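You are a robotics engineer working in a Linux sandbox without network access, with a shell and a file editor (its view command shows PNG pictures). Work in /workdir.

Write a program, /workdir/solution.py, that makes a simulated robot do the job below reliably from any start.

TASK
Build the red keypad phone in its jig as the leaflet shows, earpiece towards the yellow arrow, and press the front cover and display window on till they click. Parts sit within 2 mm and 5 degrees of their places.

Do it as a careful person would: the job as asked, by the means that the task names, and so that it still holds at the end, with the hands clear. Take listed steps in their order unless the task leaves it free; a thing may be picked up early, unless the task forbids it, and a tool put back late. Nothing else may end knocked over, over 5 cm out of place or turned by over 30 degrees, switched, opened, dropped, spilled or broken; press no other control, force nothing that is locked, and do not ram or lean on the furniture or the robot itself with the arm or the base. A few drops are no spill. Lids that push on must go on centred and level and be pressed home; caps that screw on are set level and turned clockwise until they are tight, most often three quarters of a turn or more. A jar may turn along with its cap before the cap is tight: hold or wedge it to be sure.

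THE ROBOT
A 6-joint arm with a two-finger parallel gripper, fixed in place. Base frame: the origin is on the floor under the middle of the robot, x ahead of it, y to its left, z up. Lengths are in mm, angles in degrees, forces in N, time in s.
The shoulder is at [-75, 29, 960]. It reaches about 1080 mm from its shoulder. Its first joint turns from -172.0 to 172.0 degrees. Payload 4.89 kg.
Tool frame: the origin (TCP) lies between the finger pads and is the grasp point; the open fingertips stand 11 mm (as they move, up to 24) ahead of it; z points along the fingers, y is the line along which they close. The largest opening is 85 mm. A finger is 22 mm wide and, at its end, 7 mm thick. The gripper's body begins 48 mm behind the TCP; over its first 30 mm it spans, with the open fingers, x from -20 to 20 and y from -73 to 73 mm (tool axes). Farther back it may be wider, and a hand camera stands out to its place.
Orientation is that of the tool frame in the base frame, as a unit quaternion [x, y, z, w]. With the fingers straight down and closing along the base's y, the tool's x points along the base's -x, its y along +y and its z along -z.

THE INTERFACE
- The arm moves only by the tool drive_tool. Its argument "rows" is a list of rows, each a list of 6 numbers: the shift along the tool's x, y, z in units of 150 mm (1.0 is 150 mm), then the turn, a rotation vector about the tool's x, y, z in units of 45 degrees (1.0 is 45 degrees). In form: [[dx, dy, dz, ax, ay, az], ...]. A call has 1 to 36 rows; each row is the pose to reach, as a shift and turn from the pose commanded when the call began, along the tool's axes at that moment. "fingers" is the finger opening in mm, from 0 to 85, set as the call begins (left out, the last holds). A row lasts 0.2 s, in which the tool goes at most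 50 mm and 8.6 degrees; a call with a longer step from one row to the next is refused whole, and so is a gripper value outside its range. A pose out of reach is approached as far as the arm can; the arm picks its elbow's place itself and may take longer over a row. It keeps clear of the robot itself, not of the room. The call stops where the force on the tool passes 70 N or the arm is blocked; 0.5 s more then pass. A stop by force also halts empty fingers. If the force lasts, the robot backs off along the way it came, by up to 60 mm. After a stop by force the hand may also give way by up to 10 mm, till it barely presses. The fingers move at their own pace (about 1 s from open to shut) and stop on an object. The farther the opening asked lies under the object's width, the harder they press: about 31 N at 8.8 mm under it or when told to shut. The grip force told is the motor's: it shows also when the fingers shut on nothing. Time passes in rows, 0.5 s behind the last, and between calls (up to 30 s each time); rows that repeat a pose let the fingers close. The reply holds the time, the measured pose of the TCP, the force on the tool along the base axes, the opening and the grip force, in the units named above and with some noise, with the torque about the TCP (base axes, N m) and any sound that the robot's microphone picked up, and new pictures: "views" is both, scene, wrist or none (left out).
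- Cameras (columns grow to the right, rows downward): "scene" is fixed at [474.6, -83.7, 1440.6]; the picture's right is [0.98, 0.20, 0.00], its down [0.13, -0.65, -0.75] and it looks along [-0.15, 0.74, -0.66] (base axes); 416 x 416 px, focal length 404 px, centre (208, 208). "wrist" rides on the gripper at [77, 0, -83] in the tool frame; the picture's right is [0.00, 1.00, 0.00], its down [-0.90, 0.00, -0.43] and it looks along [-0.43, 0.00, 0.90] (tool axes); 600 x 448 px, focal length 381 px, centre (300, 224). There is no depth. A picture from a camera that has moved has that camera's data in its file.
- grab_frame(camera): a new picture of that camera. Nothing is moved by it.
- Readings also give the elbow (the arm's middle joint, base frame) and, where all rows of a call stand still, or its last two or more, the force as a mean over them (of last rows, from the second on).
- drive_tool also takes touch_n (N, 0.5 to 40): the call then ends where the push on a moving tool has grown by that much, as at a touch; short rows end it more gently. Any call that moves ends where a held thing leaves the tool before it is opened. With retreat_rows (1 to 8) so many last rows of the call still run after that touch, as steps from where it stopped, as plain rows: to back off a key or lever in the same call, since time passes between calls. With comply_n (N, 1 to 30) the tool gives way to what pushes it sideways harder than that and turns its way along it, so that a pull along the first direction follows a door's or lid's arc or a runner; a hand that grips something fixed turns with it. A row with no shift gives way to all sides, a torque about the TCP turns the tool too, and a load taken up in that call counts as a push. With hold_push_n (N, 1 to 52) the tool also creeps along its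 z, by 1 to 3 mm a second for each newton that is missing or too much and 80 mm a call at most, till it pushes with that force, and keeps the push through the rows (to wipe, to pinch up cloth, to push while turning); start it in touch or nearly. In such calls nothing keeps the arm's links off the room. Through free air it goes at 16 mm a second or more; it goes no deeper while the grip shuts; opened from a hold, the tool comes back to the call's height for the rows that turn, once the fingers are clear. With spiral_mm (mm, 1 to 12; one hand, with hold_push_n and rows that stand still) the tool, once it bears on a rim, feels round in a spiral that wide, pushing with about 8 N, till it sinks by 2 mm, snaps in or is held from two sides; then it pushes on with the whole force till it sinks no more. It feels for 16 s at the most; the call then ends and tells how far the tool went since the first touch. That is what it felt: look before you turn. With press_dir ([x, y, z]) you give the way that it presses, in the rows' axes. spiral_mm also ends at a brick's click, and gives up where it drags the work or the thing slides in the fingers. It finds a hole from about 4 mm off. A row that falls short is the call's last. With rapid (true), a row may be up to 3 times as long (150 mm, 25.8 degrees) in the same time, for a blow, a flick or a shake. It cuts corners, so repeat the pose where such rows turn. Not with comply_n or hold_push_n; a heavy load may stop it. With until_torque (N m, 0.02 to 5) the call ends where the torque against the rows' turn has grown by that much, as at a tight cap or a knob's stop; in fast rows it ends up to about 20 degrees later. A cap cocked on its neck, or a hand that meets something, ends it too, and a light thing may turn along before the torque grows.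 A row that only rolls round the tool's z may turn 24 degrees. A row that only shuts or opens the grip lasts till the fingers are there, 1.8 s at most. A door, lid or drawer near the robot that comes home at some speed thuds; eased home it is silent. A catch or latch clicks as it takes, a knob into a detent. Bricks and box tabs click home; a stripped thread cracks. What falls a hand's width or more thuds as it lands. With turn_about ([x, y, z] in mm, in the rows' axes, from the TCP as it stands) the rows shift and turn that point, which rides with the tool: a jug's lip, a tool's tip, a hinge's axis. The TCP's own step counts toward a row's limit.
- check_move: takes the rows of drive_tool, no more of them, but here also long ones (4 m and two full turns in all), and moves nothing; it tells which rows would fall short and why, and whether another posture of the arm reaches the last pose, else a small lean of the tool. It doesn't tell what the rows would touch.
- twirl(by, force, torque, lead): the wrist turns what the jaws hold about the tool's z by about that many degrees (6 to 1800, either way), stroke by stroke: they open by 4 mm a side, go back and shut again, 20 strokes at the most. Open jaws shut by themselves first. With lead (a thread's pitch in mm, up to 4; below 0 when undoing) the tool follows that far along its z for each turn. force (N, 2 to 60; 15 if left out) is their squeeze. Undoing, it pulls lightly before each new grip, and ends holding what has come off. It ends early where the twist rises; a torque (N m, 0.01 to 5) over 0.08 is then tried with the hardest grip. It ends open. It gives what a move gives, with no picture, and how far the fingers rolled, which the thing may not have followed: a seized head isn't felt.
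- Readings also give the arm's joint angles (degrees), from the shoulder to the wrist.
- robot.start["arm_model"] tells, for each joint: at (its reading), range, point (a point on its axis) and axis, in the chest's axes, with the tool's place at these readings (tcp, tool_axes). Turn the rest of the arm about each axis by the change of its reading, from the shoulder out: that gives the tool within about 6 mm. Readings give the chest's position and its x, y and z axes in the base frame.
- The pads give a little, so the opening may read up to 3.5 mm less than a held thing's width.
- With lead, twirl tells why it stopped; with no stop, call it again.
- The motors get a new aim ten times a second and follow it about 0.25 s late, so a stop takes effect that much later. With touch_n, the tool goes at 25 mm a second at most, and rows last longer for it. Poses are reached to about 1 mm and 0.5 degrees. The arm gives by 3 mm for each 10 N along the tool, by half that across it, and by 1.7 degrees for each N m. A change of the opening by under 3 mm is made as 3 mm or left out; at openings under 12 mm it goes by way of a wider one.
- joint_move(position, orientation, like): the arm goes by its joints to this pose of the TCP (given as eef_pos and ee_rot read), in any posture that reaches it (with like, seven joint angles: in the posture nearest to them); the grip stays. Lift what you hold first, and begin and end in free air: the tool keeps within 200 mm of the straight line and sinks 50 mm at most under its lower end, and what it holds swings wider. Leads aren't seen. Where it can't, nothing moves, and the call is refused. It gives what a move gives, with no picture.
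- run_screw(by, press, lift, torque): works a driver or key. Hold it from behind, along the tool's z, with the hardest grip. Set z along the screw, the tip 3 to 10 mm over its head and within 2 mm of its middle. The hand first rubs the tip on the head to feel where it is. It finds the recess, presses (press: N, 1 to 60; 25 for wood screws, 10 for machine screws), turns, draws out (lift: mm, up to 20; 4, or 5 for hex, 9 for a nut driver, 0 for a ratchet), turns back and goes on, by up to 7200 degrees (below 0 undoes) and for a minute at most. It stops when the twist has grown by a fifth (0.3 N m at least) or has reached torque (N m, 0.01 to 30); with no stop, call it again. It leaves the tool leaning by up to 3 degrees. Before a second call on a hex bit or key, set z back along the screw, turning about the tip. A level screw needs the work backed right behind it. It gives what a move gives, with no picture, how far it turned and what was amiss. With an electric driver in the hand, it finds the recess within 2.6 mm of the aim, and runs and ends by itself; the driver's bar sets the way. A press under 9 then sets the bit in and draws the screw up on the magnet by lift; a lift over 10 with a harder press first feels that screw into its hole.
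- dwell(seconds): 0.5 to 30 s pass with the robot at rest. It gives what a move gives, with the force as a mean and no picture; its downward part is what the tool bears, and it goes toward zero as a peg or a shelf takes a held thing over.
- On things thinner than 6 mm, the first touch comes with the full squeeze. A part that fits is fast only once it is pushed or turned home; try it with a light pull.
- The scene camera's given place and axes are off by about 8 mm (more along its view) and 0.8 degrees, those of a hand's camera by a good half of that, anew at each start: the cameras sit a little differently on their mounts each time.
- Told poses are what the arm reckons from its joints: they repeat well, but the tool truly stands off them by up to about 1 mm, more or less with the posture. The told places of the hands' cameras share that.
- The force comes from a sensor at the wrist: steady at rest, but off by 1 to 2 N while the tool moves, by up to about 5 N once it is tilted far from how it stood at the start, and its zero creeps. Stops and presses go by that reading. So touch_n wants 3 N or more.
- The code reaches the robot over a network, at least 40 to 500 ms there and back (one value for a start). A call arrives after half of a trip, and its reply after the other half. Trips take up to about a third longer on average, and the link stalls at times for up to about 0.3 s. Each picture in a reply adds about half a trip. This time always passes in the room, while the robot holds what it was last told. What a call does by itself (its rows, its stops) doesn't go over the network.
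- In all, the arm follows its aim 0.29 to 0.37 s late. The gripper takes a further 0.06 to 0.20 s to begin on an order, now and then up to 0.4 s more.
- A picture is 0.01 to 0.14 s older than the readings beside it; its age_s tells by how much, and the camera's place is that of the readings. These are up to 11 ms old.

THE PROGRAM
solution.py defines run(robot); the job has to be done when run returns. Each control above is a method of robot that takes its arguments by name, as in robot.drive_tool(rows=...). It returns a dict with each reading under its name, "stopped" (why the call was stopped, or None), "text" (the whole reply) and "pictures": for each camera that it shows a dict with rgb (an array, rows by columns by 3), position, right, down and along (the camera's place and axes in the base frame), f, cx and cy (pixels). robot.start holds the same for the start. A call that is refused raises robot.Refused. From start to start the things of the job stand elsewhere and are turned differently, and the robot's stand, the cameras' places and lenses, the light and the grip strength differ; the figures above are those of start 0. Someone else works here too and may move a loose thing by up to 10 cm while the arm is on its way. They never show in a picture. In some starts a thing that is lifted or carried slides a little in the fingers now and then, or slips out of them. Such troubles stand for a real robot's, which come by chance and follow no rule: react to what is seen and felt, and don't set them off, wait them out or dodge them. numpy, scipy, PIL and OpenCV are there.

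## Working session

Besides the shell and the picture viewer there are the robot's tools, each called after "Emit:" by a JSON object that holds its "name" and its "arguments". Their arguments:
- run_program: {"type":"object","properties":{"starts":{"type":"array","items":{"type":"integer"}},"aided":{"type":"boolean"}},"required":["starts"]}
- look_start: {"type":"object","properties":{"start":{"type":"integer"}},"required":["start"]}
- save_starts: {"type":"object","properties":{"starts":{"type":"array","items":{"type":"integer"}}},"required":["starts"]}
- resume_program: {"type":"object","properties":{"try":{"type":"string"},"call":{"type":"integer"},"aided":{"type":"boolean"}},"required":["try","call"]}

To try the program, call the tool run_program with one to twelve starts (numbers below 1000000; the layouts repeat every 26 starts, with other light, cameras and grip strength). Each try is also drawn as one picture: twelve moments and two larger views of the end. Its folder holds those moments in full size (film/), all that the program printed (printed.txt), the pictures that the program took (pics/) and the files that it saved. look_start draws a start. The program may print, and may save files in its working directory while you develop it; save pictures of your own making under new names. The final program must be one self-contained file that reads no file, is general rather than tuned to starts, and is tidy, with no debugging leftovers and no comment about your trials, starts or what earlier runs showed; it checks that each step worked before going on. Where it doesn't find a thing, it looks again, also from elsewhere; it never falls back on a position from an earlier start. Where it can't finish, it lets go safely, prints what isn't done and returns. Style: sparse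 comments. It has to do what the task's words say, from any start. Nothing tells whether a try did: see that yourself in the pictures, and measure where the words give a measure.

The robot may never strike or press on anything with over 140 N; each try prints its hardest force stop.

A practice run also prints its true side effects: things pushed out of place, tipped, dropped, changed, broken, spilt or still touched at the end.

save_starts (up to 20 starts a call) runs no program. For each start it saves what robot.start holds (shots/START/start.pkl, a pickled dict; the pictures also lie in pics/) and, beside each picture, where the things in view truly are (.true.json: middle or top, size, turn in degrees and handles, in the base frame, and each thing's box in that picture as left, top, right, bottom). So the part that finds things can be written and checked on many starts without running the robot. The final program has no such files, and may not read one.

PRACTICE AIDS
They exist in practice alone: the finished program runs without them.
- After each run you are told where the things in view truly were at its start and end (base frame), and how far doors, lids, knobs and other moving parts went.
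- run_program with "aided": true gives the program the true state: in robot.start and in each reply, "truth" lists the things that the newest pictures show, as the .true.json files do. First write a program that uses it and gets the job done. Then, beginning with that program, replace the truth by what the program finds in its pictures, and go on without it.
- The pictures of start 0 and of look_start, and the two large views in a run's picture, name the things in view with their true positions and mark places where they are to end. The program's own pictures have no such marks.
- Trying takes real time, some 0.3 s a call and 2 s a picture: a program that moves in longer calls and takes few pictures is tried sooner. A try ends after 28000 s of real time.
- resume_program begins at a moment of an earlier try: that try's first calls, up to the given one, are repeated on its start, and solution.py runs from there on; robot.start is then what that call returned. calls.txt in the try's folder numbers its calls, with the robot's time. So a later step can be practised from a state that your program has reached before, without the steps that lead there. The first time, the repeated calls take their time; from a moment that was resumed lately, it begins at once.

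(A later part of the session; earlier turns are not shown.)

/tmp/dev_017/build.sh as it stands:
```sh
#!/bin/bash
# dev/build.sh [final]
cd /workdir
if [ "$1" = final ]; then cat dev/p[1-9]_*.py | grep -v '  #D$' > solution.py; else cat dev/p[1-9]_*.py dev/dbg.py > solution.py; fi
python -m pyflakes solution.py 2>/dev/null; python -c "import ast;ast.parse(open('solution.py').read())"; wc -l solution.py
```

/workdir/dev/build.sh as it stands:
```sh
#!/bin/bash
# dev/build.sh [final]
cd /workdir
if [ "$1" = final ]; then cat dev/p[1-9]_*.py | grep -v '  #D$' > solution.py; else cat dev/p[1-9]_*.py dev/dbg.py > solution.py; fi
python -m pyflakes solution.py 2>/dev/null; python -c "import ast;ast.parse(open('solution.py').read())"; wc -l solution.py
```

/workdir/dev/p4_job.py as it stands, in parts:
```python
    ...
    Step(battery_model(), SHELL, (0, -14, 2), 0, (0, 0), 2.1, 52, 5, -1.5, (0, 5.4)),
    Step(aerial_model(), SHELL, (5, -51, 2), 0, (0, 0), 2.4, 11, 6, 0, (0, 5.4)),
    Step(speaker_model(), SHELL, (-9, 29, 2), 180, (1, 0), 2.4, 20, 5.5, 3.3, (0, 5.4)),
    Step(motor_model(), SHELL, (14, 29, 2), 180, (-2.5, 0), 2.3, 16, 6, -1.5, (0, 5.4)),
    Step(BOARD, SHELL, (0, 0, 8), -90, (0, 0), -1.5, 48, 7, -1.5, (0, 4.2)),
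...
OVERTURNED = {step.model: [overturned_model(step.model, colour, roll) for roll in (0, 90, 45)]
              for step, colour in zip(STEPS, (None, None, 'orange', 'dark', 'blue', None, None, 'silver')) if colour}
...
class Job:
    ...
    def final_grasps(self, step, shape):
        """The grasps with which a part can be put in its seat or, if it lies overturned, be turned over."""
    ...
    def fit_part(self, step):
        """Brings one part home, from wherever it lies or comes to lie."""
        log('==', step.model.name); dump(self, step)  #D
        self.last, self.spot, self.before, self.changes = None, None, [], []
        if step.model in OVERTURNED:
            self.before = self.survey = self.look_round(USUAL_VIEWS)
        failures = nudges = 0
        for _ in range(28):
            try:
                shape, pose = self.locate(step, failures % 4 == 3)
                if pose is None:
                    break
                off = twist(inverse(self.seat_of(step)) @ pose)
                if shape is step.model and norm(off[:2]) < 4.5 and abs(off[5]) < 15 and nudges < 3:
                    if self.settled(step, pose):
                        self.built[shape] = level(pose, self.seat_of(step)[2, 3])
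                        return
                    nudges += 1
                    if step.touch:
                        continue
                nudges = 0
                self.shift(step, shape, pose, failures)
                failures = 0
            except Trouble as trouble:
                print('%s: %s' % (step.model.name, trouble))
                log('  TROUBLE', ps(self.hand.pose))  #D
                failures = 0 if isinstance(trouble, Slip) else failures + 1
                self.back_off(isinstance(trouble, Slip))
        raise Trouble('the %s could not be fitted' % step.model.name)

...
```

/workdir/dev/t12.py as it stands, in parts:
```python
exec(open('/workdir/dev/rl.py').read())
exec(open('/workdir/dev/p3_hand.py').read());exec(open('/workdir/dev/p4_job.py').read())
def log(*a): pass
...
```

```bash
cd /workdir; for r in runs/01[5-7]_* runs/022_*; do awk -v r=$r '/==/{p=$4" "$5} /missed it|slipped|no longer|in the way/{print r, p, "|", $0}' $r/printed.txt; done | cut -c1-150; awk '/== aerial/{f=1} /== louds/{f=0} f' runs/022_start8/printed.txt | cut -c1-170 | head -30
```

```text
runs/015_start1 display window | display window: it slipped out of the fingers
runs/016_start11 shaker motor | shaker motor: it slipped out of the fingers
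runs/016_start11 key mat | key mat: it slipped out of the fingers
runs/016_start4 back shell | back shell: something is in the way of the fingers
runs/016_start4 back shell | back shell: something is in the way of the fingers
runs/016_start4 back shell | back shell: something is in the way of the fingers
runs/016_start4 back shell | back shell: something is in the way of the fingers
runs/016_start4 back shell | back shell: something is in the way of the fingers
runs/016_start4 back shell | back shell: something is in the way of the fingers
runs/016_start4 back shell | back shell: something is in the way of the fingers
runs/016_start4 back shell | back shell: something is in the way of the fingers
runs/016_start4 back shell | back shell: something is in the way of the fingers
runs/016_start4 back shell | back shell: something is in the way of the fingers
runs/016_start4 back shell | back shell: something is in the way of the fingers
runs/016_start4 back shell | back shell: something is in the way of the fingers
runs/016_start4 back shell | back shell: something is in the way of the fingers
runs/016_start8 battery  | battery: it slipped out of the fingers
runs/016_start8 battery  | battery: the fingers missed it
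runs/016_start8 battery  | battery: the fingers missed it
runs/016_start8 battery  | battery: the fingers missed it
runs/016_start8 battery  | battery: the fingers missed it
runs/016_start8 battery  | battery: something is in the way of the fingers
runs/016_start8 battery  | battery: it is no longer where it was seen
runs/016_start8 battery  | battery: it is no longer where it was seen
runs/016_start8 battery  | battery: the fingers missed it
runs/016_start8 battery  | battery: the fingers missed it
runs/016_start8 battery  | battery: the fingers missed it
runs/016_start8 battery  | battery: the fingers missed it
runs/016_start8 battery  | battery: the fingers missed it
runs/016_start8 battery  | battery: the fingers missed it
runs/017_start14 aerial block | aerial block: it slipped out of the fingers
runs/017_start19 battery  | battery: it slipped out of the fingers
runs/017_start25 loudspeaker  | loudspeaker: it slipped out of the fingers
runs/017_start25 circuit board | circuit board: it slipped out of the fingers
runs/017_start25 circuit board | circuit board: something is in the way of the fingers
runs/017_start25 circuit board | circuit board: something is in the way of the fingers
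runs/017_start25 circuit board | circuit board: it slipped out of the fingers
runs/017_start4 display  | display: it slipped out of the fingers
runs/017_start8 earpiece  | earpiece: something is in the way of the fingers
runs/017_start8 earpiece  | earpiece: something is in the way of the fingers
runs/022_start8 battery  | battery: it slipped out of the fingers
runs/022_start8 aerial block | aerial block: the fingers missed it
runs/022_start8 display window | display window: it slipped out of the fingers
c113 p38 == aerial block
c119 p41   hits [(0.44, [-294.0, -90.0, 0.0]), (0.3, [-288.0, -90.0, 0.0]), (0.26, [-300.0, -89.0, 0.0])]
c123 p43   inspect [ 267.88  879.95  750.87 |  0.30  0.02  131.99] q0.51 [-293.95  -89.01    0.08] None [0.51]
c125 p44   before [-0.46 -0.15 -0.    0.   -0.03  0.25] s0.66 c0.64 v1.00
c127 p44   at False high -0.24
c128 p44   missed 8.00 0.50
aerial block: the fingers missed it
c128 p44   TROUBLE [ 267.60  881.20  780.70 | -0.16  0.20  -47.90]
c134 p46   inspect [ 265.84  878.05  750.67 |  0.39 -0.15  132.30] q0.51 [-294.05  -91.79   -0.12] None [0.51]
c136 p47   before [-0.35 -0.01 -0.    0.   -0.03  0.19] s0.65 c0.63 v1.00
c138 p47   at False high -0.36
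c140 p48   gripped 10.80 17.60 [ 0.19  0.01 -0.18  0.01  0.2  -0.02] s0.60 c0.23 v0.76
c143 p49     base [-0.07 -0.11 -0.03 -0.    0.    0.  ] s0.65 c0.70 v0.61
c143 p49   held [-0.03 -0.02  0.01  0.01  0.26 -0.  ] s0.59 c0.28 v0.76 off [ 0.47  1.04 14.47  0.14 -0.31 -0.12]
c145 p50     base [ 0.01  0.05  0.01  0.   -0.    0.05] s0.64 c0.65 v0.49
c145 p50   held [-0.03 -0.02  0.01  0.01  0.27  0.  ] s0.58 c0.28 v0.76 off [-0.21 -0.04  5.89 -0.08  0.37 -0.17]
c146 p50   down [-0.6, 0.0, 2.1]
c147 p51     base [ 0.06  0.12  0.01  0.   -0.   -0.11] s0.63 c0.68 v0.48
c147 p51   held [-0.03 -0.01  0.01  0.01  0.25  0.01] s0.60 c0.25 v0.76 off [-0.17 -0.12  3.68 -0.15  0.34 -0.07]
c153 p53     base [-0.01 -0.23 -0.02 -0.   -0.   -0.05] s0.60 c0.65 v0.93
c153 p53   inspect [ 505.99  695.49  753.13 |  4.46 -0.60  -45.46] q0.44 [  4.79 -50.68   2.01] None [0.44]
c153 p53   CHECK [-0.17  0.66  0.14  4.48 -0.61 -0.33]
c155 p53   FEEL 0.13
```

```bash
cd /workdir; python - <<'E'
p='dev/p4_job.py';s=open(p).read()
s=s.replace("(5, -51, 2), 0, (0, 0), 2.4, 11, 6, 0, (0, 5.4))","(5, -51, 2), 0, (0, 0), 1.6, 11, 6.5, 0, (0, 5.4))")
s=s.replace("(-9, 29, 2), 180, (1, 0), 2.4, 20, 5.5, 3.3, (0, 5.4))","(-9, 29, 2), 180, (1, 0), 1.9, 20, 6, 3.8, (0, 5.4))")
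s=s.replace("(14, 29, 2), 180, (-2.5, 0), 2.3, 16, 6, -1.5, (0, 5.4))","(14, 29, 2), 180, (-2.5, 0), 2.0, 16, 6, -1.5, (0, 5.4))")
s=s.replace("""        self.last, self.spot, self.before, self.changes = None, None, [], []
        if step.model in OVERTURNED:""","""        self.last, self.spot, self.before, self.changes = None, None, [], []
        self.final_grasps(step, step.model)
        if step.model in OVERTURNED:""")
open(p,'w').write(s)
E
dev/build.sh
```

```text
1422 solution.py
```

Emit:
{"name": "run_program", "arguments": {"starts": [17,13,15,16,18,20,23,24]}}

```text
start 17: the program ran to its end; ended at 815 s after 381 calls; force stops 0; side effects: none; picture: runs/023_start17/film.png
truly, at the start (base frame, mm): red back shell middle [310.0, 736.0, 749.0], turned 21.0 degrees; small white battery middle [284.0, 950.0, 755.0], turned -30.0 degrees; round loudspeaker middle [622.0, 514.0, 755.0], turned -33.0 degrees; orange aerial block middle [246.0, 885.0, 755.0], turned -30.0 degrees; blue shaker motor middle [594.0, 472.0, 755.0], turned -33.0 degrees; long green circuit board middle [327.0, 879.0, 754.0], turned -30.0 degrees; small display middle [543.0, 518.0, 754.0], turned -33.0 degrees; rubber key mat middle [589.0, 587.0, 756.0], turned -33.0 degrees; red front cover middle [499.0, 595.0, 749.0], turned -33.0 degrees; display window middle [659.0, 561.0, 754.0], turned -33.0 degrees; right phone parts board middle [562.0, 559.0, 746.0], turned -33.0 degrees
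truly, at the end (base frame, mm): red back shell middle [502.0, 771.0, 758.0], turned -45.0 degrees; long green circuit board middle [502.0, 771.0, 762.0], turned -45.0 degrees; small display middle [518.0, 787.0, 764.0], turned -45.0 degrees; rubber key mat middle [485.0, 755.0, 766.0], turned -45.0 degrees; red front cover middle [502.0, 771.0, 764.0], turned -45.0 degrees; display window middle [519.0, 788.0, 769.0], turned -46.0 degrees; keypad phone leaflet middle [668.0, 972.0, 873.0], turned -51.0 degrees; left phone parts board middle [333.0, 875.0, 746.0], turned -30.0 degrees; right phone parts board middle [562.0, 559.0, 746.0], turned -33.0 degrees; blue pump cap middle [247.0, 1022.0, 753.0], turned -45.0 degrees; green swab tube middle [186.0, 995.0, 777.0], turned -45.0 degrees; white spray pump middle [208.0, 1062.0, 758.0], turned -45.0 degrees
 0.    0.05] s0.58 c0.30 v0.09
c334 p124   inspect [ 501.99  771.05  761.50 | -0.00 -0.02  -45.47] q0.51 [-0.53 -0.05  9.03] None [0.51]
c334 p124   CHECK [-0.16  0.29  1.06  0.01  0.01 -0.27]
c336 p124   FEEL 1.24
c337 p124   press 1.04 [-0.3, 0.0, 4.4] []
c338 p124   press 0.84 [-0.1, -0.1, 7.8] []
c339 p124   press 0.74 [0.7, 0.2, 10.9] []
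c340 p124   press 0.44 [0.5, -0.5, 14.5] []
c341 p124   press 0.34 [0.0, -1.1, 16.0] []
c342 p124    SOUND ['heard: snap']
c342 p124   press -0.86 [-0.8, -1.2, 16.5] ['heard: snap']
c343 p124   press -1.06 [-1.7, -2.5, 20.4] []
c344 p124   stop: stopped in row 4: the held thing left the tool; the commanded pose is now the measured one [ 502.10  770.60  792.20 | -0.15  0.06 -135.33] [-0.4, 0.2, 0.5]
c345 p124 == display window
c345 p124   hits [(0.45, [258.0, -37.0, 0.0]), (0.44, [187.0, -79.0, 0.0]), (0.42, [193.0, -76.0, 0.0]), (0.42, [128.0, -150.0, 0.0]), (0.3, [123.0, -151.0, 0.0])]
c349 p126   inspect [ 659.35  560.78  752.27 |  0.82  0.19  146.29] q0.43 [259.52 -36.83  -0.04] None [0.43]
c351 p127   before [0.14 0.48 0.   0.07 0.01 0.15] s0.57 c0.93 v1.00
c354 p127   at False high -0.49
c356 p128   gripped 40.00 20.00 [ 0.53 -0.01 -0.89  0.17 -0.5  -0.18] s0.58 c0.93 v0.86
c359 p129     base [ 0.09 -0.1  -0.01 -0.   -0.    0.01] s0.61 c0.67 v0.80
c359 p129   held [-0.02 -0.04 -0.    0.04 -0.12 -0.03] s0.63 c0.76 v0.86 off [ 0.41 -0.22 11.96  0.3  -0.02 -0.15]
c361 p130     base [-0.04  0.04 -0.01  0.   -0.    0.07] s0.64 c0.77 v0.75
c361 p130   held [-0.02 -0.03 -0.    0.05 -0.09  0.08] s0.60 c0.80 v0.86 off [-0.32  0.27  4.   -0.15  0.15 -0.05]
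c362 p130   down [0.0, 0.6, 2.4]
c363 p131     base [-0.04  0.08 -0.01 -0.   -0.    0.06] s0.57 c0.78 v0.70
c363 p131   held [-0.05 -0.03  0.    0.09 -0.09  0.08] s0.60 c0.81 v0.86 off [-0.25  0.24  2.54 -0.09  0.14 -0.11]
c369 p133     base [ 0.4   0.05  0.04  0.   -0.   -0.44] s0.64 c0.78 v0.81
c369 p133   inspect [ 518.82  787.29  769.25 | -0.31  0.20  -45.75] q0.45 [-0.16 23.34 16.76] None [0.45]
c369 p133   CHECK [-0.3  -0.19  1.79 -0.31  0.2   0.02]
c371 p133   FEEL 2.01
c372 p133   press 1.81 [0.1, 0.1, 4.3] []
c373 p133   press 1.51 [-0.2, -0.1, 7.4] []
c374 p133   press 1.11 [-0.9, -0.7, 11.4] []
c375 p133   press 0.91 [-0.9, -1.7, 14.9] []
c376 p133   press 0.81 [0.0, -0.9, 15.8] []
c377 p133    SOUND ['heard: snap']
c377 p133   press -0.09 [-2.2, -2.7, 18.0] ['heard: snap']
c378 p133   press -0.19 [-2.5, -3.3, 21.6] []
The phone is built.
c381 p133 cpu 209.33

start 13: the program ran to its end; ended at 805 s after 417 calls; force stops 0; side effects: none; picture: runs/023_start13/film.png
truly, at the start (base frame, mm): red back shell middle [416.0, 738.0, 751.0], turned 128.0 degrees; small white battery middle [287.0, 829.0, 755.0], turned -35.0 degrees; round loudspeaker middle [635.0, 337.0, 755.0], turned -60.0 degrees; orange aerial block middle [244.0, 767.0, 755.0], turned -35.0 degrees; blue shaker motor middle [591.0, 312.0, 755.0], turned -60.0 degrees; long green circuit board middle [324.0, 754.0, 754.0], turned -35.0 degrees; small display middle [566.0, 376.0, 754.0], turned -60.0 degrees; silver earpiece middle [224.0, 739.0, 754.0], turned -35.0 degrees; rubber key mat middle [638.0, 417.0, 756.0], turned -60.0 degrees; red front cover middle [562.0, 465.0, 749.0], turned -60.0 degrees; display window middle [689.0, 362.0, 754.0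], turned -60.0 degrees; right phone parts board middle [602.0, 405.0, 746.0], turned -60.0 degrees
truly, at the end (base frame, mm): red back shell middle [502.0, 630.0, 758.0], turned -45.0 degrees; long green circuit board middle [501.0, 629.0, 762.0], turned -46.0 degrees; small display middle [518.0, 646.0, 764.0], turned -46.0 degrees; rubber key mat middle [485.0, 613.0, 766.0], turned -46.0 degrees; red front cover middle [502.0, 630.0, 764.0], turned -45.0 degrees; display window middle [518.0, 646.0, 769.0], turned -45.0 degrees; keypad phone leaflet middle [601.0, 873.0, 873.0], turned -49.0 degrees; left phone parts board middle [330.0, 750.0, 746.0], turned -35.0 degrees; right phone parts board middle [602.0, 405.0, 746.0], turned -60.0 degrees; blue pump cap middle [247.0, 881.0, 753.0], turned -45.0 degrees; green swab tube middle [186.0, 854.0, 777.0], turned -45.0 degrees; white spray pump middle [208.0, 921.0, 758.0], turned -45.0 degrees
, -2.0, 13.5] []
c376 p135   press 0.31 [-1.6, -3.8, 17.7] []
c377 p135    SOUND ['heard: snap']
c377 p135   press -0.59 [-4.4, -6.1, 20.6] ['heard: snap']
c378 p135   press -0.29 [-4.7, -6.4, 24.6] []
c379 p135   stop: stopped in row 4: the held thing left the tool; the commanded pose is now the measured one [ 502.50  630.00  791.40 | -0.15  0.06 -135.08] [0.1, -1.6, -0.1]
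c380 p135 == display window
c380 p135   hits [(0.83, [322.0, -57.0, 0.0]), (0.39, [247.0, -57.0, 0.0]), (0.38, [153.0, -98.0, 0.0]), (0.27, [152.0, -96.0, 0.0]), (0.24, [153.0, -59.0, 0.0])]
c384 p137   inspect [ 689.43  361.84  751.64 |  0.91  1.31  -60.01] q0.30 [321.37 -56.03   0.19] None [0.3]
c386 p138   before [ 0.15  0.34 -0.    0.02  0.06 -0.38] s0.55 c0.92 v1.00
c388 p138   at False high 0.21
c390 p139   gripped 40.00 17.90 [ 0.47 -0.03  0.01  0.04  0.03 -0.03] s0.62 c0.92 v0.85
c393 p140     base [-0.04 -0.33 -0.02 -0.    0.    0.09] s0.58 c0.61 v0.74
c393 p140   held [-0.04  0.01 -0.02  0.01 -0.08  0.09] s0.58 c0.80 v0.86 off [-0.21  0.54 10.84 -0.03 -0.   -0.12]
c395 p141     base [-0.06  0.02  0.04  0.    0.    0.07] s0.62 c0.66 v0.70
c395 p141   held [-0.   -0.01 -0.01 -0.01 -0.07  0.14] s0.60 c0.84 v0.86 off [ 0.59 -0.3   5.05 -0.04 -0.01 -0.14]
c397 p142     base [ 0.02  0.02  0.    0.    0.   -0.03] s0.57 c0.72 v0.81
c397 p142   held [-0.02 -0.02 -0.   -0.07 -0.07  0.17] s0.59 c0.86 v0.86 off [-0.2   0.48  5.03 -0.1  -0.02 -0.08]
c398 p142   down [1.2, -1.4, 0.8]
c399 p143     base [-0.12  0.17 -0.02 -0.   -0.    0.05] s0.53 c0.77 v0.65
c399 p143   held [-0.03 -0.01 -0.01  0.05 -0.06  0.19] s0.58 c0.85 v0.86 off [-0.03  0.24  2.05  0.02 -0.02 -0.11]
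c405 p145     base [ 0.08 -0.08  0.04  0.    0.   -0.1 ] s0.61 c0.72 v0.76
c405 p145   inspect [ 519.18  646.32  768.48 | -0.45  0.07  -45.36] q0.41 [-0.38 23.99 16.74] None [0.41]
c405 p145   CHECK [-0.27  0.24  1.85 -0.45  0.07 -0.3 ]
c407 p145   FEEL 1.93
c408 p145   press 1.63 [0.3, -1.6, 3.4] []
c409 p145   press 1.43 [-0.5, -2.8, 7.4] []
c410 p145   press 1.23 [-1.6, -3.5, 11.4] []
c411 p145   press 1.13 [-1.9, -3.8, 13.7] []
c412 p145   press 0.83 [-2.9, -5.3, 16.9] []
c413 p145    SOUND ['heard: snap']
c413 p145   press 0.23 [-2.7, -5.1, 18.6] ['heard: snap']
c414 p145   press -0.07 [-3.0, -6.1, 22.9] []
c415 p145   stop: stopped in row 4: the held thing left the tool; the commanded pose is now the measured one [ 519.00  645.90  795.30 | -0.15  0.06 -135.23] [0.9, -1.0, -0.2]
The phone is built.
c417 p145 cpu 219.61

start 15: the program ran to its end; ended at 861 s after 428 calls; force stops 0; side effects: none; picture: runs/023_start15/film.png
truly, at the start (base frame, mm): red back shell middle [184.0, 617.0, 751.0], turned -74.0 degrees; small white battery middle [184.0, 823.0, 755.0], turned -57.0 degrees; round loudspeaker middle [505.0, 417.0, 755.0], turned -15.0 degrees; orange aerial block middle [121.0, 781.0, 755.0], turned -57.0 degrees; blue shaker motor middle [492.0, 369.0, 755.0], turned -15.0 degrees; long green circuit board middle [190.0, 740.0, 754.0], turned -57.0 degrees; small display middle [429.0, 396.0, 754.0], turned -15.0 degrees; silver earpiece middle [92.0, 762.0, 754.0], turned -57.0 degrees; rubber key mat middle [451.0, 477.0, 756.0], turned -15.0 degrees; red front cover middle [363.0, 456.0, 749.0], turned -15.0 degrees; display window middle [526.0, 474.0, 754.0], turned -15.0 degrees; right phone parts board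 middle [434.0, 442.0, 746.0], turned -15.0 degrees
truly, at the end (base frame, mm): red back shell middle [396.0, 665.0, 758.0], turned -45.0 degrees; small display middle [413.0, 682.0, 764.0], turned -45.0 degrees; rubber key mat middle [379.0, 649.0, 766.0], turned -45.0 degrees; red front cover middle [396.0, 665.0, 764.0], turned -45.0 degrees; display window middle [412.0, 681.0, 769.0], turned -45.0 degrees; keypad phone leaflet middle [600.0, 804.0, 873.0], turned -54.0 degrees; left phone parts board middle [194.0, 734.0, 746.0], turned -57.0 degrees; right phone parts board middle [433.0, 442.0, 746.0], turned -15.0 degrees; blue pump cap middle [141.0, 916.0, 753.0], turned -45.0 degrees; green swab tube middle [80.0, 889.0, 777.0], turned -45.0 degrees; white spray pump middle [102.0, 956.0, 758.0], turned -45.0 degrees
80 p137   stop: stopped in row 6: the held thing left the tool; the commanded pose is now the measured one [ 451.10  619.20  800.60 | -1.48 -4.63 -129.34] [0.1, -0.1, 0.5]
display window: it slipped out of the fingers
c380 p137   TROUBLE [ 451.10  619.20  800.60 | -1.48 -4.63 -129.34]
c386 p139   inspect [ 461.99  607.45  741.58 | -0.59 -6.28  114.62] q0.09 [ 87.42   6.82 -10.09] None [0.09]
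c388 p140   hits [(0.57, [122.0, -6.0, -12.0]), (0.42, [121.0, -10.0, 0.0]), (0.35, [-11.0, -16.0, -12.0]), (0.31, [-6.0, -20.0, -0.0]), (0.27, [2.0, 3.0, -12.0])]
c392 p142   inspect [ 478.08  574.27  738.78 |  1.19  0.76  -66.08] q0.37 [122.3   -5.13 -12.9 ] None [0.37]
c394 p143   before [-0.1  -0.01  0.02  0.27 -0.05  0.57] s0.55 c0.98 v1.00
c397 p143   at False high -0.43
c399 p144   gripped 40.00 17.60 [ 0.02 -0.03  0.5  -0.06  0.03  0.28] s0.58 c0.93 v0.87
c402 p145     base [-0.34 -0.78 -0.03 -0.   -0.    0.02] s0.63 c0.65 v0.73
c402 p145   held [ 0.   -0.06 -0.   -0.07  0.01 -0.02] s0.59 c0.86 v0.87 off [ 0.53  0.   11.42 -0.14 -0.17 -0.16]
c404 p146     base [-0.01  0.03  0.01  0.    0.    0.01] s0.55 c0.71 v0.69
c404 p146   held [ 0.02 -0.06 -0.   -0.13  0.01 -0.03] s0.55 c0.91 v0.86 off [0.35 0.44 4.96 0.24 0.05 0.33]
c406 p147     base [-0.03 -0.01  0.01 -0.    0.    0.03] s0.57 c0.68 v0.67
c406 p147   held [-0.01 -0.05 -0.01 -0.13 -0.01 -0.09] s0.57 c0.87 v0.87 off [ 0.13  0.6   4.2  -0.16  0.2  -0.12]
c408 p148     base [ 0.03 -0.01  0.02  0.   -0.   -0.02] s0.57 c0.67 v0.70
c408 p148   held [ 0.01 -0.05 -0.   -0.09  0.02 -0.08] s0.60 c0.88 v0.86 off [-0.2  -0.4   4.88 -0.11  0.21 -0.07]
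c409 p148   down [-0.1, 0.5, 1.3]
c410 p149     base [-0.2  -0.4  -0.01 -0.   -0.    0.14] s0.59 c0.78 v0.58
c410 p149   held [-0.   -0.12 -0.01  0.13  0.03  0.01] s0.59 c0.87 v0.87 off [-0.01  0.07  1.43  0.09  0.2  -0.13]
c416 p151     base [-0.01 -0.    0.07  0.   -0.    0.  ] s0.61 c0.75 v0.75
c416 p151   inspect [ 411.76  681.05  768.31 |  1.71  0.10  134.44] q0.40 [-0.21 22.99 16.64] None [0.4]
c416 p151   CHECK [ 0.03  0.02  1.67 -1.71 -0.1  -0.14]
c418 p151   FEEL 1.72
c419 p151   press 1.52 [-0.1, 0.0, 4.1] []
c420 p151   press 1.22 [-0.5, -0.1, 8.3] []
c421 p151   press 1.02 [-0.4, 0.5, 11.8] []
c422 p151   press 0.92 [-0.4, 0.3, 13.7] []
c423 p151   press 0.72 [-1.5, -0.9, 17.6] []
c424 p151    SOUND ['heard: snap']
c424 p151   press -0.18 [-1.6, -2.2, 19.9] ['heard: snap']
c425 p151   press -0.28 [-2.5, -2.9, 23.7] []
The phone is built.
c428 p151 cpu 218.68

start 16: the program ran to its end; ended at 736 s after 399 calls; force stops 0; side effects: none; picture: runs/023_start16/film.png
truly, at the start (base frame, mm): red back shell middle [224.0, 753.0, 746.0], turned 36.0 degrees; small white battery middle [348.0, 930.0, 755.0], turned -48.0 degrees; round loudspeaker middle [688.0, 495.0, 755.0], turned -46.0 degrees; orange aerial block middle [293.0, 880.0, 755.0], turned -48.0 degrees; long green circuit board middle [368.0, 849.0, 754.0], turned -48.0 degrees; small display middle [612.0, 516.0, 754.0], turned -46.0 degrees; silver earpiece middle [267.0, 856.0, 754.0], turned -48.0 degrees; rubber key mat middle [671.0, 574.0, 756.0], turned -46.0 degrees; red front cover middle [585.0, 600.0, 749.0], turned -46.0 degrees; display window middle [734.0, 533.0, 754.0], turned -46.0 degrees
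truly, at the end (base frame, mm): red back shell middle [502.0, 701.0, 758.0], turned -45.0 degrees; long green circuit board middle [502.0, 700.0, 762.0], turned -45.0 degrees; small display middle [519.0, 717.0, 764.0], turned -45.0 degrees; rubber key mat middle [486.0, 684.0, 766.0], turned -45.0 degrees; red front cover middle [502.0, 701.0, 764.0], turned -45.0 degrees; display window middle [519.0, 717.0, 769.0], turned -45.0 degrees; keypad phone leaflet middle [644.0, 917.0, 873.0], turned -36.0 degrees; left phone parts board middle [372.0, 844.0, 746.0], turned -48.0 degrees; right phone parts board middle [639.0, 552.0, 746.0], turned -46.0 degrees; blue pump cap middle [247.0, 952.0, 753.0], turned -45.0 degrees; green swab tube middle [186.0, 924.0, 777.0], turned -45.0 degrees; white spray pump middle [208.0, 991.0, 758.0], turned -45.0 degrees
c347 p128   CHECK [ 0.23  0.62  1.15 -0.13  0.09 -0.17]
c349 p128   FEEL 1.28
c350 p128   press 1.08 [-1.2, -1.3, 4.2] []
c351 p128   press 0.78 [-1.7, -2.5, 8.0] []
c352 p128   press 0.58 [-2.6, -3.4, 11.8] []
c353 p128   press 0.38 [-2.3, -2.1, 13.0] []
c354 p128   press 0.18 [-3.7, -4.6, 17.2] []
c355 p128    SOUND ['heard: snap']
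c355 p128   press -0.22 [-3.3, -4.5, 19.9] ['heard: snap']
c356 p128   press -0.22 [-3.9, -5.7, 22.8] []
c357 p128   stop: stopped in row 4: the held thing left the tool; the commanded pose is now the measured one [ 502.40  700.50  790.90 |  0.11  0.04 -135.48] [-0.8, -0.8, 0.7]
c358 p128 == display window
c358 p128   hits [(0.64, [282.0, 45.0, 0.0]), (0.42, [207.0, 27.0, 0.0]), (0.34, [130.0, -34.0, 0.0])]
c362 p130   inspect [ 734.86  533.22  751.28 |  0.22  0.60  134.23] q0.35 [282.03  47.17   0.01] None [0.35]
c364 p131   before [ 0.26 -0.24  0.01  0.13 -0.   -0.19] s0.58 c0.93 v1.00
c370 p131   at False high 0.01
c372 p132   gripped 40.00 18.30 [ 0.11 -0.1   0.31 -0.2  -0.08  0.39] s0.56 c0.89 v0.86
c375 p133     base [-0.31 -0.47 -0.02 -0.   -0.    0.09] s0.55 c0.61 v0.75
c375 p133   held [-0.04 -0.03 -0.02 -0.1   0.14 -0.03] s0.63 c0.76 v0.86 off [ 0.02  0.66 12.63 -0.    0.37 -0.21]
c377 p134     base [-0.01 -0.05  0.02  0.01  0.    0.  ] s0.54 c0.70 v0.63
c377 p134   held [-0.06 -0.05 -0.01 -0.08  0.13  0.  ] s0.57 c0.74 v0.87 off [ 0.75 -0.44  4.06 -0.14 -0.35 -0.17]
c379 p135     base [ 0.03  0.06  0.04  0.   -0.    0.01] s0.53 c0.66 v0.70
c379 p135   held [-0.02 -0.07 -0.01 -0.15  0.14 -0.  ] s0.58 c0.76 v0.86 off [ 0.29  0.43  4.34  0.22 -0.06  0.29]
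c380 p135   down [-0.6, -0.7, 1.5]
c381 p136     base [-0.01 -0.05 -0.04 -0.    0.   -0.08] s0.50 c0.78 v0.61
c381 p136   held [-0.04 -0.05 -0.   -0.06  0.16  0.06] s0.56 c0.83 v0.87 off [ 0.13  0.58  1.72  0.31 -0.02  0.45]
c387 p138     base [-0.1   0.1   0.03 -0.   -0.    0.07] s0.61 c0.73 v0.70
c387 p138   inspect [ 519.26  716.39  768.03 |  0.36  0.05  -44.87] q0.45 [ 0.1  23.73 16.73] None [0.45]
c387 p138   CHECK [0.39 0.   1.79 0.35 0.05 0.56]
c389 p138   FEEL 1.72
c390 p138   press 1.42 [-0.2, 0.2, 4.7] []
c391 p138   press 1.22 [-0.7, -0.7, 8.2] []
c392 p138   press 1.22 [-1.6, -1.1, 12.0] []
c393 p138   press 1.12 [-0.9, 0.0, 13.5] []
c394 p138   press 0.82 [-1.7, -0.9, 17.0] []
c395 p138    SOUND ['heard: snap']
c395 p138   press -0.28 [-3.3, -4.0, 20.4] ['heard: snap']
c396 p138   press -0.38 [-4.1, -4.8, 24.1] []
The phone is built.
c399 p138 cpu 210.39

start 18: the program ran to its end; ended at 877 s after 377 calls; force stops 0; side effects: none; picture: runs/023_start18/film.png
truly, at the start (base frame, mm): red back shell middle [384.0, 577.0, 746.0], turned -125.0 degrees; small white battery middle [316.0, 920.0, 755.0], turned -43.0 degrees; round loudspeaker middle [698.0, 460.0, 755.0], turned -42.0 degrees; orange aerial block middle [265.0, 865.0, 755.0], turned -43.0 degrees; blue shaker motor middle [664.0, 423.0, 755.0], turned -42.0 degrees; long green circuit board middle [343.0, 841.0, 754.0], turned -43.0 degrees; small display middle [620.0, 476.0, 754.0], turned -42.0 degrees; rubber key mat middle [676.0, 537.0, 756.0], turned -42.0 degrees; red front cover middle [589.0, 559.0, 749.0], turned -42.0 degrees; display window middle [742.0, 501.0, 754.0], turned -42.0 degrees
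truly, at the end (base frame, mm): red back shell middle [502.0, 700.0, 758.0], turned -45.0 degrees; long green circuit board middle [501.0, 700.0, 762.0], turned -45.0 degrees; small display middle [518.0, 716.0, 764.0], turned -45.0 degrees; rubber key mat middle [485.0, 684.0, 766.0], turned -45.0 degrees; red front cover middle [502.0, 700.0, 764.0], turned -44.0 degrees; display window middle [518.0, 717.0, 769.0], turned -44.0 degrees; keypad phone leaflet middle [646.0, 885.0, 873.0], turned -38.0 degrees; left phone parts board middle [348.0, 836.0, 746.0], turned -43.0 degrees; right phone parts board middle [646.0, 514.0, 746.0], turned -42.0 degrees; blue pump cap middle [247.0, 952.0, 753.0], turned -45.0 degrees; green swab tube middle [186.0, 924.0, 777.0], turned -45.0 degrees; white spray pump middle [208.0, 991.0, 758.0], turned -45.0 degrees
  -0.16] s0.48 c0.65 v0.10
c331 p123   inspect [ 501.95  700.74  761.27 | -0.01  0.12  -45.12] q0.50 [-0.28  0.49  9.18] None [0.5]
c331 p123   CHECK [-0.12  0.3   1.15  0.01  0.11 -0.07]
c333 p123   FEEL 1.17
c334 p123   press 0.97 [-0.2, -0.2, 4.6] []
c335 p123   press 0.77 [-0.9, -1.4, 8.1] []
c336 p123   press 0.47 [-1.9, -2.7, 12.2] []
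c337 p123   press -0.03 [-0.2, -1.4, 13.0] []
c338 p123   press 0.47 [-1.5, -2.4, 17.2] []
c339 p123    SOUND ['heard: snap']
c339 p123   press -0.43 [-2.1, -2.9, 18.7] ['heard: snap']
c340 p123   press -0.63 [-2.4, -3.7, 22.0] []
c341 p123   stop: stopped in row 4: the held thing left the tool; the commanded pose is now the measured one [ 501.60  700.30  791.50 |  0.06  0.15 -135.33] [0.0, -0.2, 0.3]
c342 p123 == display window
c342 p123   hits [(0.74, [310.0, 29.0, 0.0]), (0.58, [237.0, 5.0, 0.0]), (0.42, [164.0, -61.0, 0.0]), (0.32, [160.0, -62.0, 0.0]), (0.22, [-291.0, 20.0, -0.0])]
c346 p125   inspect [ 741.60  500.84  752.24 |  0.18  0.03  -42.54] q0.43 [310.48  29.21   0.55] None [0.43]
c348 p126   before [0.06 0.01 0.02 0.2  0.01 0.05] s0.59 c0.96 v1.00
c350 p126   at False high -0.36
c352 p127   gripped 40.20 16.90 [-1.25 -0.03 -0.39 -0.08  0.05  0.03] s0.63 c0.96 v0.87
c355 p128     base [-0.13 -0.64 -0.05  0.    0.    0.52] s0.66 c0.65 v0.81
c355 p128   held [-0.02 -0.05 -0.01  0.03  0.02  0.  ] s0.63 c0.93 v0.87 off [ 0.13  0.57 10.5   0.02 -0.16 -0.81]
c357 p129     base [-0.05 -0.05  0.02  0.01  0.    0.11] s0.65 c0.64 v0.75
c357 p129   held [ 0.03 -0.07 -0.01  0.13  0.07  0.03] s0.61 c0.94 v0.87 off [ 0.11 -0.27  4.24  0.11 -0.09 -0.  ]
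c358 p129   down [-0.2, 0.1, 1.7]
c359 p130     base [ 0.03  0.05 -0.01  0.   -0.   -0.09] s0.60 c0.78 v0.71
c359 p130   held [-0.01 -0.06 -0.01  0.08  0.06  0.13] s0.62 c0.96 v0.87 off [-0.05 -0.23  2.29  0.07 -0.09  0.18]
c365 p132     base [-0.01  0.07  0.02  0.    0.    0.07] s0.67 c0.73 v0.80
c365 p132   inspect [ 517.61  716.84  768.87 |  0.30  0.07  -44.50] q0.51 [-0.65 22.95 16.77] None [0.51]
c365 p132   CHECK [ 0.05 -0.47  1.76  0.29  0.07  0.  ]
c367 p132   FEEL 1.86
c368 p132   press 1.76 [-0.2, -0.5, 4.1] []
c369 p132   press 1.46 [-0.4, -0.7, 7.9] []
c370 p132   press 0.86 [0.2, -0.6, 11.0] []
c371 p132   press 0.76 [-0.2, 0.2, 12.6] []
c372 p132   press 0.56 [-0.5, -0.5, 16.1] []
c373 p132    SOUND ['heard: snap']
c373 p132   press -0.24 [-1.5, -2.4, 18.7] ['heard: snap']
c374 p132   press -0.34 [-2.0, -2.8, 22.0] []
The phone is built.
c377 p132 cpu 206.95

start 20: the program ran to its end; ended at 803 s after 384 calls; force stops 0; side effects: none; picture: runs/023_start20/film.png
truly, at the start (base frame, mm): red back shell middle [240.0, 780.0, 751.0], turned -46.0 degrees; small white battery middle [161.0, 919.0, 755.0], turned -46.0 degrees; round loudspeaker middle [428.0, 438.0, 755.0], turned -79.0 degrees; orange aerial block middle [107.0, 867.0, 755.0], turned -46.0 degrees; blue shaker motor middle [379.0, 429.0, 755.0], turned -79.0 degrees; long green circuit board middle [183.0, 839.0, 754.0], turned -46.0 degrees; small display middle [376.0, 497.0, 754.0], turned -79.0 degrees; rubber key mat middle [458.0, 513.0, 756.0], turned -79.0 degrees; red front cover middle [400.0, 582.0, 749.0], turned -79.0 degrees; display window middle [488.0, 445.0, 754.0], turned -79.0 degrees
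truly, at the end (base frame, mm): red back shell middle [361.0, 701.0, 758.0], turned -45.0 degrees; small display middle [378.0, 718.0, 764.0], turned -45.0 degrees; rubber key mat middle [344.0, 684.0, 766.0], turned -44.0 degrees; red front cover middle [361.0, 701.0, 764.0], turned -45.0 degrees; display window middle [377.0, 717.0, 769.0], turned -45.0 degrees; keypad phone leaflet middle [525.0, 888.0, 873.0], turned -35.0 degrees; right phone parts board middle [419.0, 513.0, 746.0], turned -79.0 degrees; left phone parts board middle [188.0, 834.0, 746.0], turned -46.0 degrees; blue pump cap middle [106.0, 952.0, 753.0], turned -45.0 degrees; green swab tube middle [45.0, 924.0, 777.0], turned -45.0 degrees; white spray pump middle [66.0, 991.0, 758.0], turned -45.0 degrees
.08] s0.54 c0.71 v0.09
c338 p129   inspect [ 361.27  700.95  760.81 | -0.06 -0.03  -45.05] q0.46 [-0.2   1.07  9.02] None [0.46]
c338 p129   CHECK [-0.06  0.3   1.15 -0.06  0.01 -0.07]
c340 p129   FEEL 1.22
c341 p129   press 1.02 [-1.1, -0.5, 4.8] []
c342 p129   press 0.72 [-1.5, -1.4, 8.7] []
c343 p129   press 0.42 [-2.0, -1.8, 10.6] []
c344 p129   press 0.12 [-2.5, -2.6, 14.8] []
c345 p129   press 0.02 [-3.6, -3.4, 18.4] []
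c346 p129    SOUND ['heard: snap']
c346 p129   press -0.48 [-3.3, -3.9, 20.9] ['heard: snap']
c347 p129   press -0.58 [-4.3, -5.3, 24.2] []
c348 p129   stop: stopped in row 4: the held thing left the tool; the commanded pose is now the measured one [ 361.20  700.90  791.00 | -0.04  0.11 -135.08] [-0.4, 0.3, 0.2]
c349 p129 == display window
c349 p129   hits [(0.54, [271.0, -89.0, 0.0]), (0.43, [200.0, -66.0, 0.0]), (0.41, [197.0, -69.0, 0.0]), (0.3, [103.0, -77.0, 0.0]), (0.29, [99.0, -74.0, 0.0])]
c353 p131   inspect [ 488.18  444.90  752.27 | -0.59  1.27  -79.17] q0.33 [270.73 -89.87   0.54] None [0.33]
c355 p132   before [ 0.05 -0.07 -0.02 -0.04  0.02  0.02] s0.54 c0.92 v1.00
c357 p132   at False high 0.24
c359 p133   gripped 40.00 18.40 [ 0.01 -0.04  0.55  0.09 -0.26 -0.  ] s0.56 c0.93 v0.87
c362 p134     base [-0.22 -0.76  0.01  0.   -0.    0.02] s0.63 c0.63 v0.69
c362 p134   held [-0.01  0.01  0.    0.17 -0.11 -0.02] s0.58 c0.83 v0.87 off [ 0.72  0.86 12.47  0.2   0.    0.04]
c364 p135     base [-0.08  0.02  0.04  0.01 -0.    0.09] s0.58 c0.65 v0.63
c364 p135   held [-0.06  0.    0.    0.22 -0.08  0.1 ] s0.56 c0.83 v0.87 off [-0.14 -0.15  4.58  0.22  0.03  0.09]
c365 p135   down [0.3, 0.5, 1.3]
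c366 p136     base [-0.03  0.01  0.01  0.   -0.    0.05] s0.57 c0.77 v0.58
c366 p136   held [-0.05 -0.05 -0.    0.39 -0.1   0.03] s0.59 c0.83 v0.87 off [-0.13 -0.12  1.5   0.41  0.   -0.03]
c372 p138     base [ 0.06 -0.03  0.04  0.   -0.   -0.09] s0.60 c0.74 v0.69
c372 p138   inspect [ 376.92  717.43  768.45 | -1.47 -0.11  -45.18] q0.40 [-0.81 23.8  16.62] None [0.4]
c372 p138   CHECK [-0.31 -0.02  1.69 -1.48 -0.1  -0.2 ]
c374 p138   FEEL 1.50
c375 p138   press 1.30 [-0.7, 0.2, 3.9] []
c376 p138   press 1.00 [-1.1, -0.5, 8.0] []
c377 p138   press 0.90 [-0.5, -0.6, 11.5] []
c378 p138   press 0.80 [-0.7, -0.8, 13.3] []
c379 p138   press 0.50 [-1.2, -1.8, 16.8] []
c380 p138    SOUND ['heard: snap']
c380 p138   press -0.30 [-3.7, -4.0, 19.8] ['heard: snap']
c381 p138   press -0.50 [-4.2, -5.1, 23.7] []
The phone is built.
c384 p138 cpu 199.92

start 23: the program ran to its end; ended at 731 s after 372 calls; force stops 0; side effects: none; picture: runs/023_start23/film.png
truly, at the start (base frame, mm): red back shell middle [208.0, 695.0, 751.0], turned 140.0 degrees; small white battery middle [82.0, 820.0, 755.0], turned -27.0 degrees; round loudspeaker middle [504.0, 443.0, 755.0], turned -49.0 degrees; orange aerial block middle [48.0, 753.0, 755.0], turned -27.0 degrees; blue shaker motor middle [466.0, 410.0, 755.0], turned -49.0 degrees; long green circuit board middle [129.0, 751.0, 754.0], turned -27.0 degrees; small display middle [429.0, 468.0, 754.0], turned -49.0 degrees; silver earpiece middle [32.0, 722.0, 754.0], turned -27.0 degrees; rubber key mat middle [492.0, 523.0, 756.0], turned -49.0 degrees; red front cover middle [408.0, 554.0, 749.0], turned -49.0 degrees; display window middle [553.0, 478.0, 754.0], turned -49.0 degrees; right phone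 parts board middle [459.0, 503.0, 746.0], turned -49.0 degrees
truly, at the end (base frame, mm): red back shell middle [361.0, 700.0, 758.0], turned -45.0 degrees; small display middle [377.0, 717.0, 764.0], turned -45.0 degrees; rubber key mat middle [344.0, 684.0, 766.0], turned -45.0 degrees; red front cover middle [361.0, 700.0, 764.0], turned -46.0 degrees; display window middle [378.0, 717.0, 769.0], turned -46.0 degrees; keypad phone leaflet middle [477.0, 899.0, 873.0], turned -43.0 degrees; right phone parts board middle [459.0, 503.0, 746.0], turned -49.0 degrees; left phone parts board middle [135.0, 748.0, 746.0], turned -27.0 degrees; blue pump cap middle [106.0, 952.0, 753.0], turned -45.0 degrees; green swab tube middle [44.0, 924.0, 777.0], turned -45.0 degrees; white spray pump middle [66.0, 991.0, 758.0], turned -45.0 degrees
.02 -0.    0.   -0.    0.11] s0.51 c0.96 v0.10
c326 p122   inspect [ 360.99  700.22  761.03 |  0.03 -0.17  -45.38] q0.51 [0.33 0.71 9.2 ] None [0.51]
c326 p122   CHECK [ 0.38  0.61  1.16  0.05 -0.18 -0.26]
c328 p122   FEEL 1.11
c329 p122   press 0.91 [-0.5, -0.4, 4.3] []
c330 p122   press 0.61 [-1.0, -1.6, 8.8] []
c331 p122   press 0.41 [-2.0, -2.7, 12.3] []
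c332 p122   press 0.21 [-0.9, -1.3, 13.9] []
c333 p122   press -0.09 [-3.1, -3.3, 18.2] []
c334 p122    SOUND ['heard: snap']
c334 p122   press -1.19 [-3.1, -5.2, 20.9] ['heard: snap']
c335 p122   press -0.69 [-4.1, -5.9, 25.2] []
c336 p122   stop: stopped in row 4: the held thing left the tool; the commanded pose is now the measured one [ 361.10  700.30  791.40 | -0.32 -0.13 -135.18] [-0.5, -0.4, 0.0]
c337 p122 == display window
c337 p122   hits [(0.62, [293.0, -20.0, 0.0]), (0.5, [220.0, -35.0, 0.0]), (0.43, [135.0, -94.0, 0.0]), (0.39, [134.0, -93.0, 0.0])]
c341 p124   inspect [ 552.98  478.30  750.77 |  0.91  0.39  -49.56] q0.42 [293.06 -19.77  -0.76] None [0.42]
c343 p125   before [ 0.02  0.48  0.02  0.19 -0.01 -0.06] s0.53 c0.98 v1.00
c345 p125   at False high -0.12
c347 p126   gripped 40.00 17.70 [ 0.62 -0.09 -0.22  0.06 -0.39 -0.05] s0.63 c0.96 v0.86
c350 p127     base [ 0.25 -0.63  0.01  0.01  0.   -0.26] s0.67 c0.67 v0.68
c350 p127   held [ 0.04 -0.04  0.01  0.02 -0.08 -0.  ] s0.66 c0.83 v0.86 off [-0.14 -0.36 10.8  -0.24  0.01  0.05]
c352 p128     base [ 0.06 -0.02  0.04  0.01  0.   -0.08] s0.68 c0.67 v0.62
c352 p128   held [ 0.   -0.03 -0.    0.06 -0.08 -0.02] s0.63 c0.83 v0.86 off [-0.23 -0.11  4.79 -0.2   0.    0.11]
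c353 p128   down [-0.3, -0.6, 1.1]
c354 p129     base [-0.18 -0.34 -0.01  0.    0.    0.1 ] s0.63 c0.74 v0.57
c354 p129   held [-0.02 -0.02 -0.    0.07 -0.06  0.08] s0.64 c0.83 v0.86 off [-0.09  0.22  2.03 -0.17 -0.    0.11]
c360 p131     base [ 0.06  0.17  0.03  0.01  0.   -0.08] s0.65 c0.75 v0.74
c360 p131   inspect [ 376.97  715.85  768.63 | -0.05 -0.07  134.03] q0.48 [ 0.52 23.07 16.8 ] None [0.48]
c360 p131   CHECK [-0.22 -0.33  1.68  0.02  0.06 -0.27]
c362 p131   FEEL 1.41
c363 p131   press 1.21 [-0.6, -0.8, 4.0] []
c364 p131   press 1.01 [-1.1, -0.8, 7.8] []
c365 p131   press 0.81 [-1.2, -0.8, 11.1] []
c366 p131   press 0.71 [-1.5, -0.8, 13.3] []
c367 p131   press 0.31 [-2.5, -1.8, 17.3] []
c368 p131    SOUND ['heard: snap']
c368 p131   press -0.39 [-3.5, -4.5, 19.8] ['heard: snap']
c369 p131   press -0.49 [-3.3, -3.6, 22.8] []
The phone is built.
c372 p131 cpu 202.40

start 24: the program ran to its end; ended at 864 s after 379 calls; force stops 0; side effects: none; picture: runs/023_start24/film.png
truly, at the start (base frame, mm): red back shell middle [242.0, 561.0, 746.0], turned -53.0 degrees; small white battery middle [258.0, 928.0, 755.0], turned -43.0 degrees; round loudspeaker middle [567.0, 428.0, 755.0], turned -55.0 degrees; orange aerial block middle [207.0, 873.0, 755.0], turned -43.0 degrees; blue shaker motor middle [526.0, 399.0, 755.0], turned -55.0 degrees; long green circuit board middle [284.0, 849.0, 754.0], turned -43.0 degrees; small display middle [495.0, 460.0, 754.0], turned -55.0 degrees; silver earpiece middle [183.0, 847.0, 754.0], turned -43.0 degrees; rubber key mat middle [563.0, 508.0, 756.0], turned -55.0 degrees; red front cover middle [482.0, 548.0, 749.0], turned -55.0 degrees; display window middle [619.0, 458.0,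 754.0], turned -55.0 degrees; right phone parts board middle [528.0, 492.0, 746.0], turned -55.0 degrees
truly, at the end (base frame, mm): red back shell middle [431.0, 701.0, 758.0], turned -45.0 degrees; small display middle [448.0, 717.0, 764.0], turned -45.0 degrees; rubber key mat middle [415.0, 684.0, 766.0], turned -45.0 degrees; red front cover middle [431.0, 701.0, 764.0], turned -45.0 degrees; display window middle [448.0, 717.0, 769.0], turned -45.0 degrees; keypad phone leaflet middle [638.0, 824.0, 873.0], turned -45.0 degrees; left phone parts board middle [289.0, 844.0, 746.0], turned -43.0 degrees; right phone parts board middle [528.0, 492.0, 746.0], turned -55.0 degrees; blue pump cap middle [177.0, 952.0, 753.0], turned -45.0 degrees; green swab tube middle [115.0, 924.0, 777.0], turned -45.0 degrees; white spray pump middle [137.0, 991.0, 758.0], turned -45.0 degrees
6 -0.    0.    0.   -0.16] s0.54 c0.62 v0.07
c333 p123   inspect [ 431.11  701.52  761.18 | -0.06  0.22  -45.21] q0.46 [-0.42  0.9   9.07] None [0.46]
c333 p123   CHECK [-0.03  0.66  1.25 -0.07  0.2  -0.19]
c335 p123   FEEL 1.36
c336 p123   press 1.06 [-1.2, -1.1, 3.5] []
c337 p123   press 0.86 [-2.0, -1.9, 7.5] []
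c338 p123   press 0.56 [-2.8, -2.9, 11.0] []
c339 p123   press 0.46 [-1.6, -1.3, 13.0] []
c340 p123   press 0.66 [-2.4, -1.9, 18.3] []
c341 p123    SOUND ['heard: snap']
c341 p123   press -0.24 [-4.4, -4.7, 19.9] ['heard: snap']
c342 p123   press -0.34 [-4.3, -4.7, 22.6] []
c343 p123   stop: stopped in row 4: the held thing left the tool; the commanded pose is now the measured one [ 431.10  701.40  791.50 | -0.26  0.02 -135.23] [-0.5, -0.1, -0.8]
c344 p123 == display window
c344 p123   hits [(0.71, [304.0, -37.0, 1.0]), (0.42, [230.0, -45.0, 1.0]), (0.37, [141.0, -93.0, 1.0]), (0.35, [139.0, -95.0, 1.0])]
c348 p125   inspect [ 618.48  459.10  752.34 |  0.47 -1.02  125.28] q0.32 [303.6  -37.29   1.05] None [0.32]
c350 p126   before [ 0.22 -0.41 -0.    0.08  0.03 -0.03] s0.53 c0.98 v1.00
c352 p126   at False high 0.11
c354 p127   gripped 40.00 17.50 [ 0.17 -0.02  0.24 -0.03 -0.15  0.04] s0.54 c0.98 v0.87
c357 p128     base [ 0.02 -0.52 -0.    0.01  0.    0.09] s0.60 c0.62 v0.81
c357 p128   held [ 0.04 -0.05 -0.01 -0.05 -0.03 -0.04] s0.57 c0.83 v0.86 off [-0.08  1.67 10.35 -0.13 -0.07 -0.17]
c359 p129     base [-0.02 -0.04  0.04  0.01 -0.    0.04] s0.53 c0.71 v0.75
c359 p129   held [-0.02 -0.04 -0.01 -0.01  0.    0.11] s0.54 c0.83 v0.87 off [-0.05 -0.39  4.45 -0.08 -0.03 -0.08]
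c360 p129   down [-0.7, -0.1, 0.6]
c361 p130     base [-0.04 -0.06  0.01  0.01  0.   -0.  ] s0.56 c0.77 v0.70
c361 p130   held [ 0.01 -0.04 -0.02  0.04 -0.    0.09] s0.56 c0.83 v0.87 off [-0.05 -0.4   1.86 -0.02 -0.04 -0.1 ]
c367 p132     base [ 0.    0.04  0.05  0.01  0.   -0.02] s0.61 c0.72 v0.80
c367 p132   inspect [ 446.84  717.36  768.95 |  0.42 -0.18  134.50] q0.45 [-0.58 23.24 16.77] None [0.45]
c367 p132   CHECK [-0.08 -0.59  1.91 -0.46  0.18 -0.41]
c369 p132   FEEL 1.83
c370 p132   press 1.63 [-0.6, -0.1, 3.6] []
c371 p132   press 1.43 [-0.9, -1.0, 7.3] []
c372 p132   press 0.93 [-0.8, 0.0, 10.6] []
c373 p132   press 0.83 [-1.6, -1.5, 12.8] []
c374 p132   press 0.63 [-1.6, -1.5, 16.1] []
c375 p132    SOUND ['heard: snap']
c375 p132   press -0.17 [-3.7, -4.0, 18.9] ['heard: snap']
c376 p132   press -0.37 [-4.2, -4.4, 22.7] []
The phone is built.
c379 p132 cpu 224.44
```

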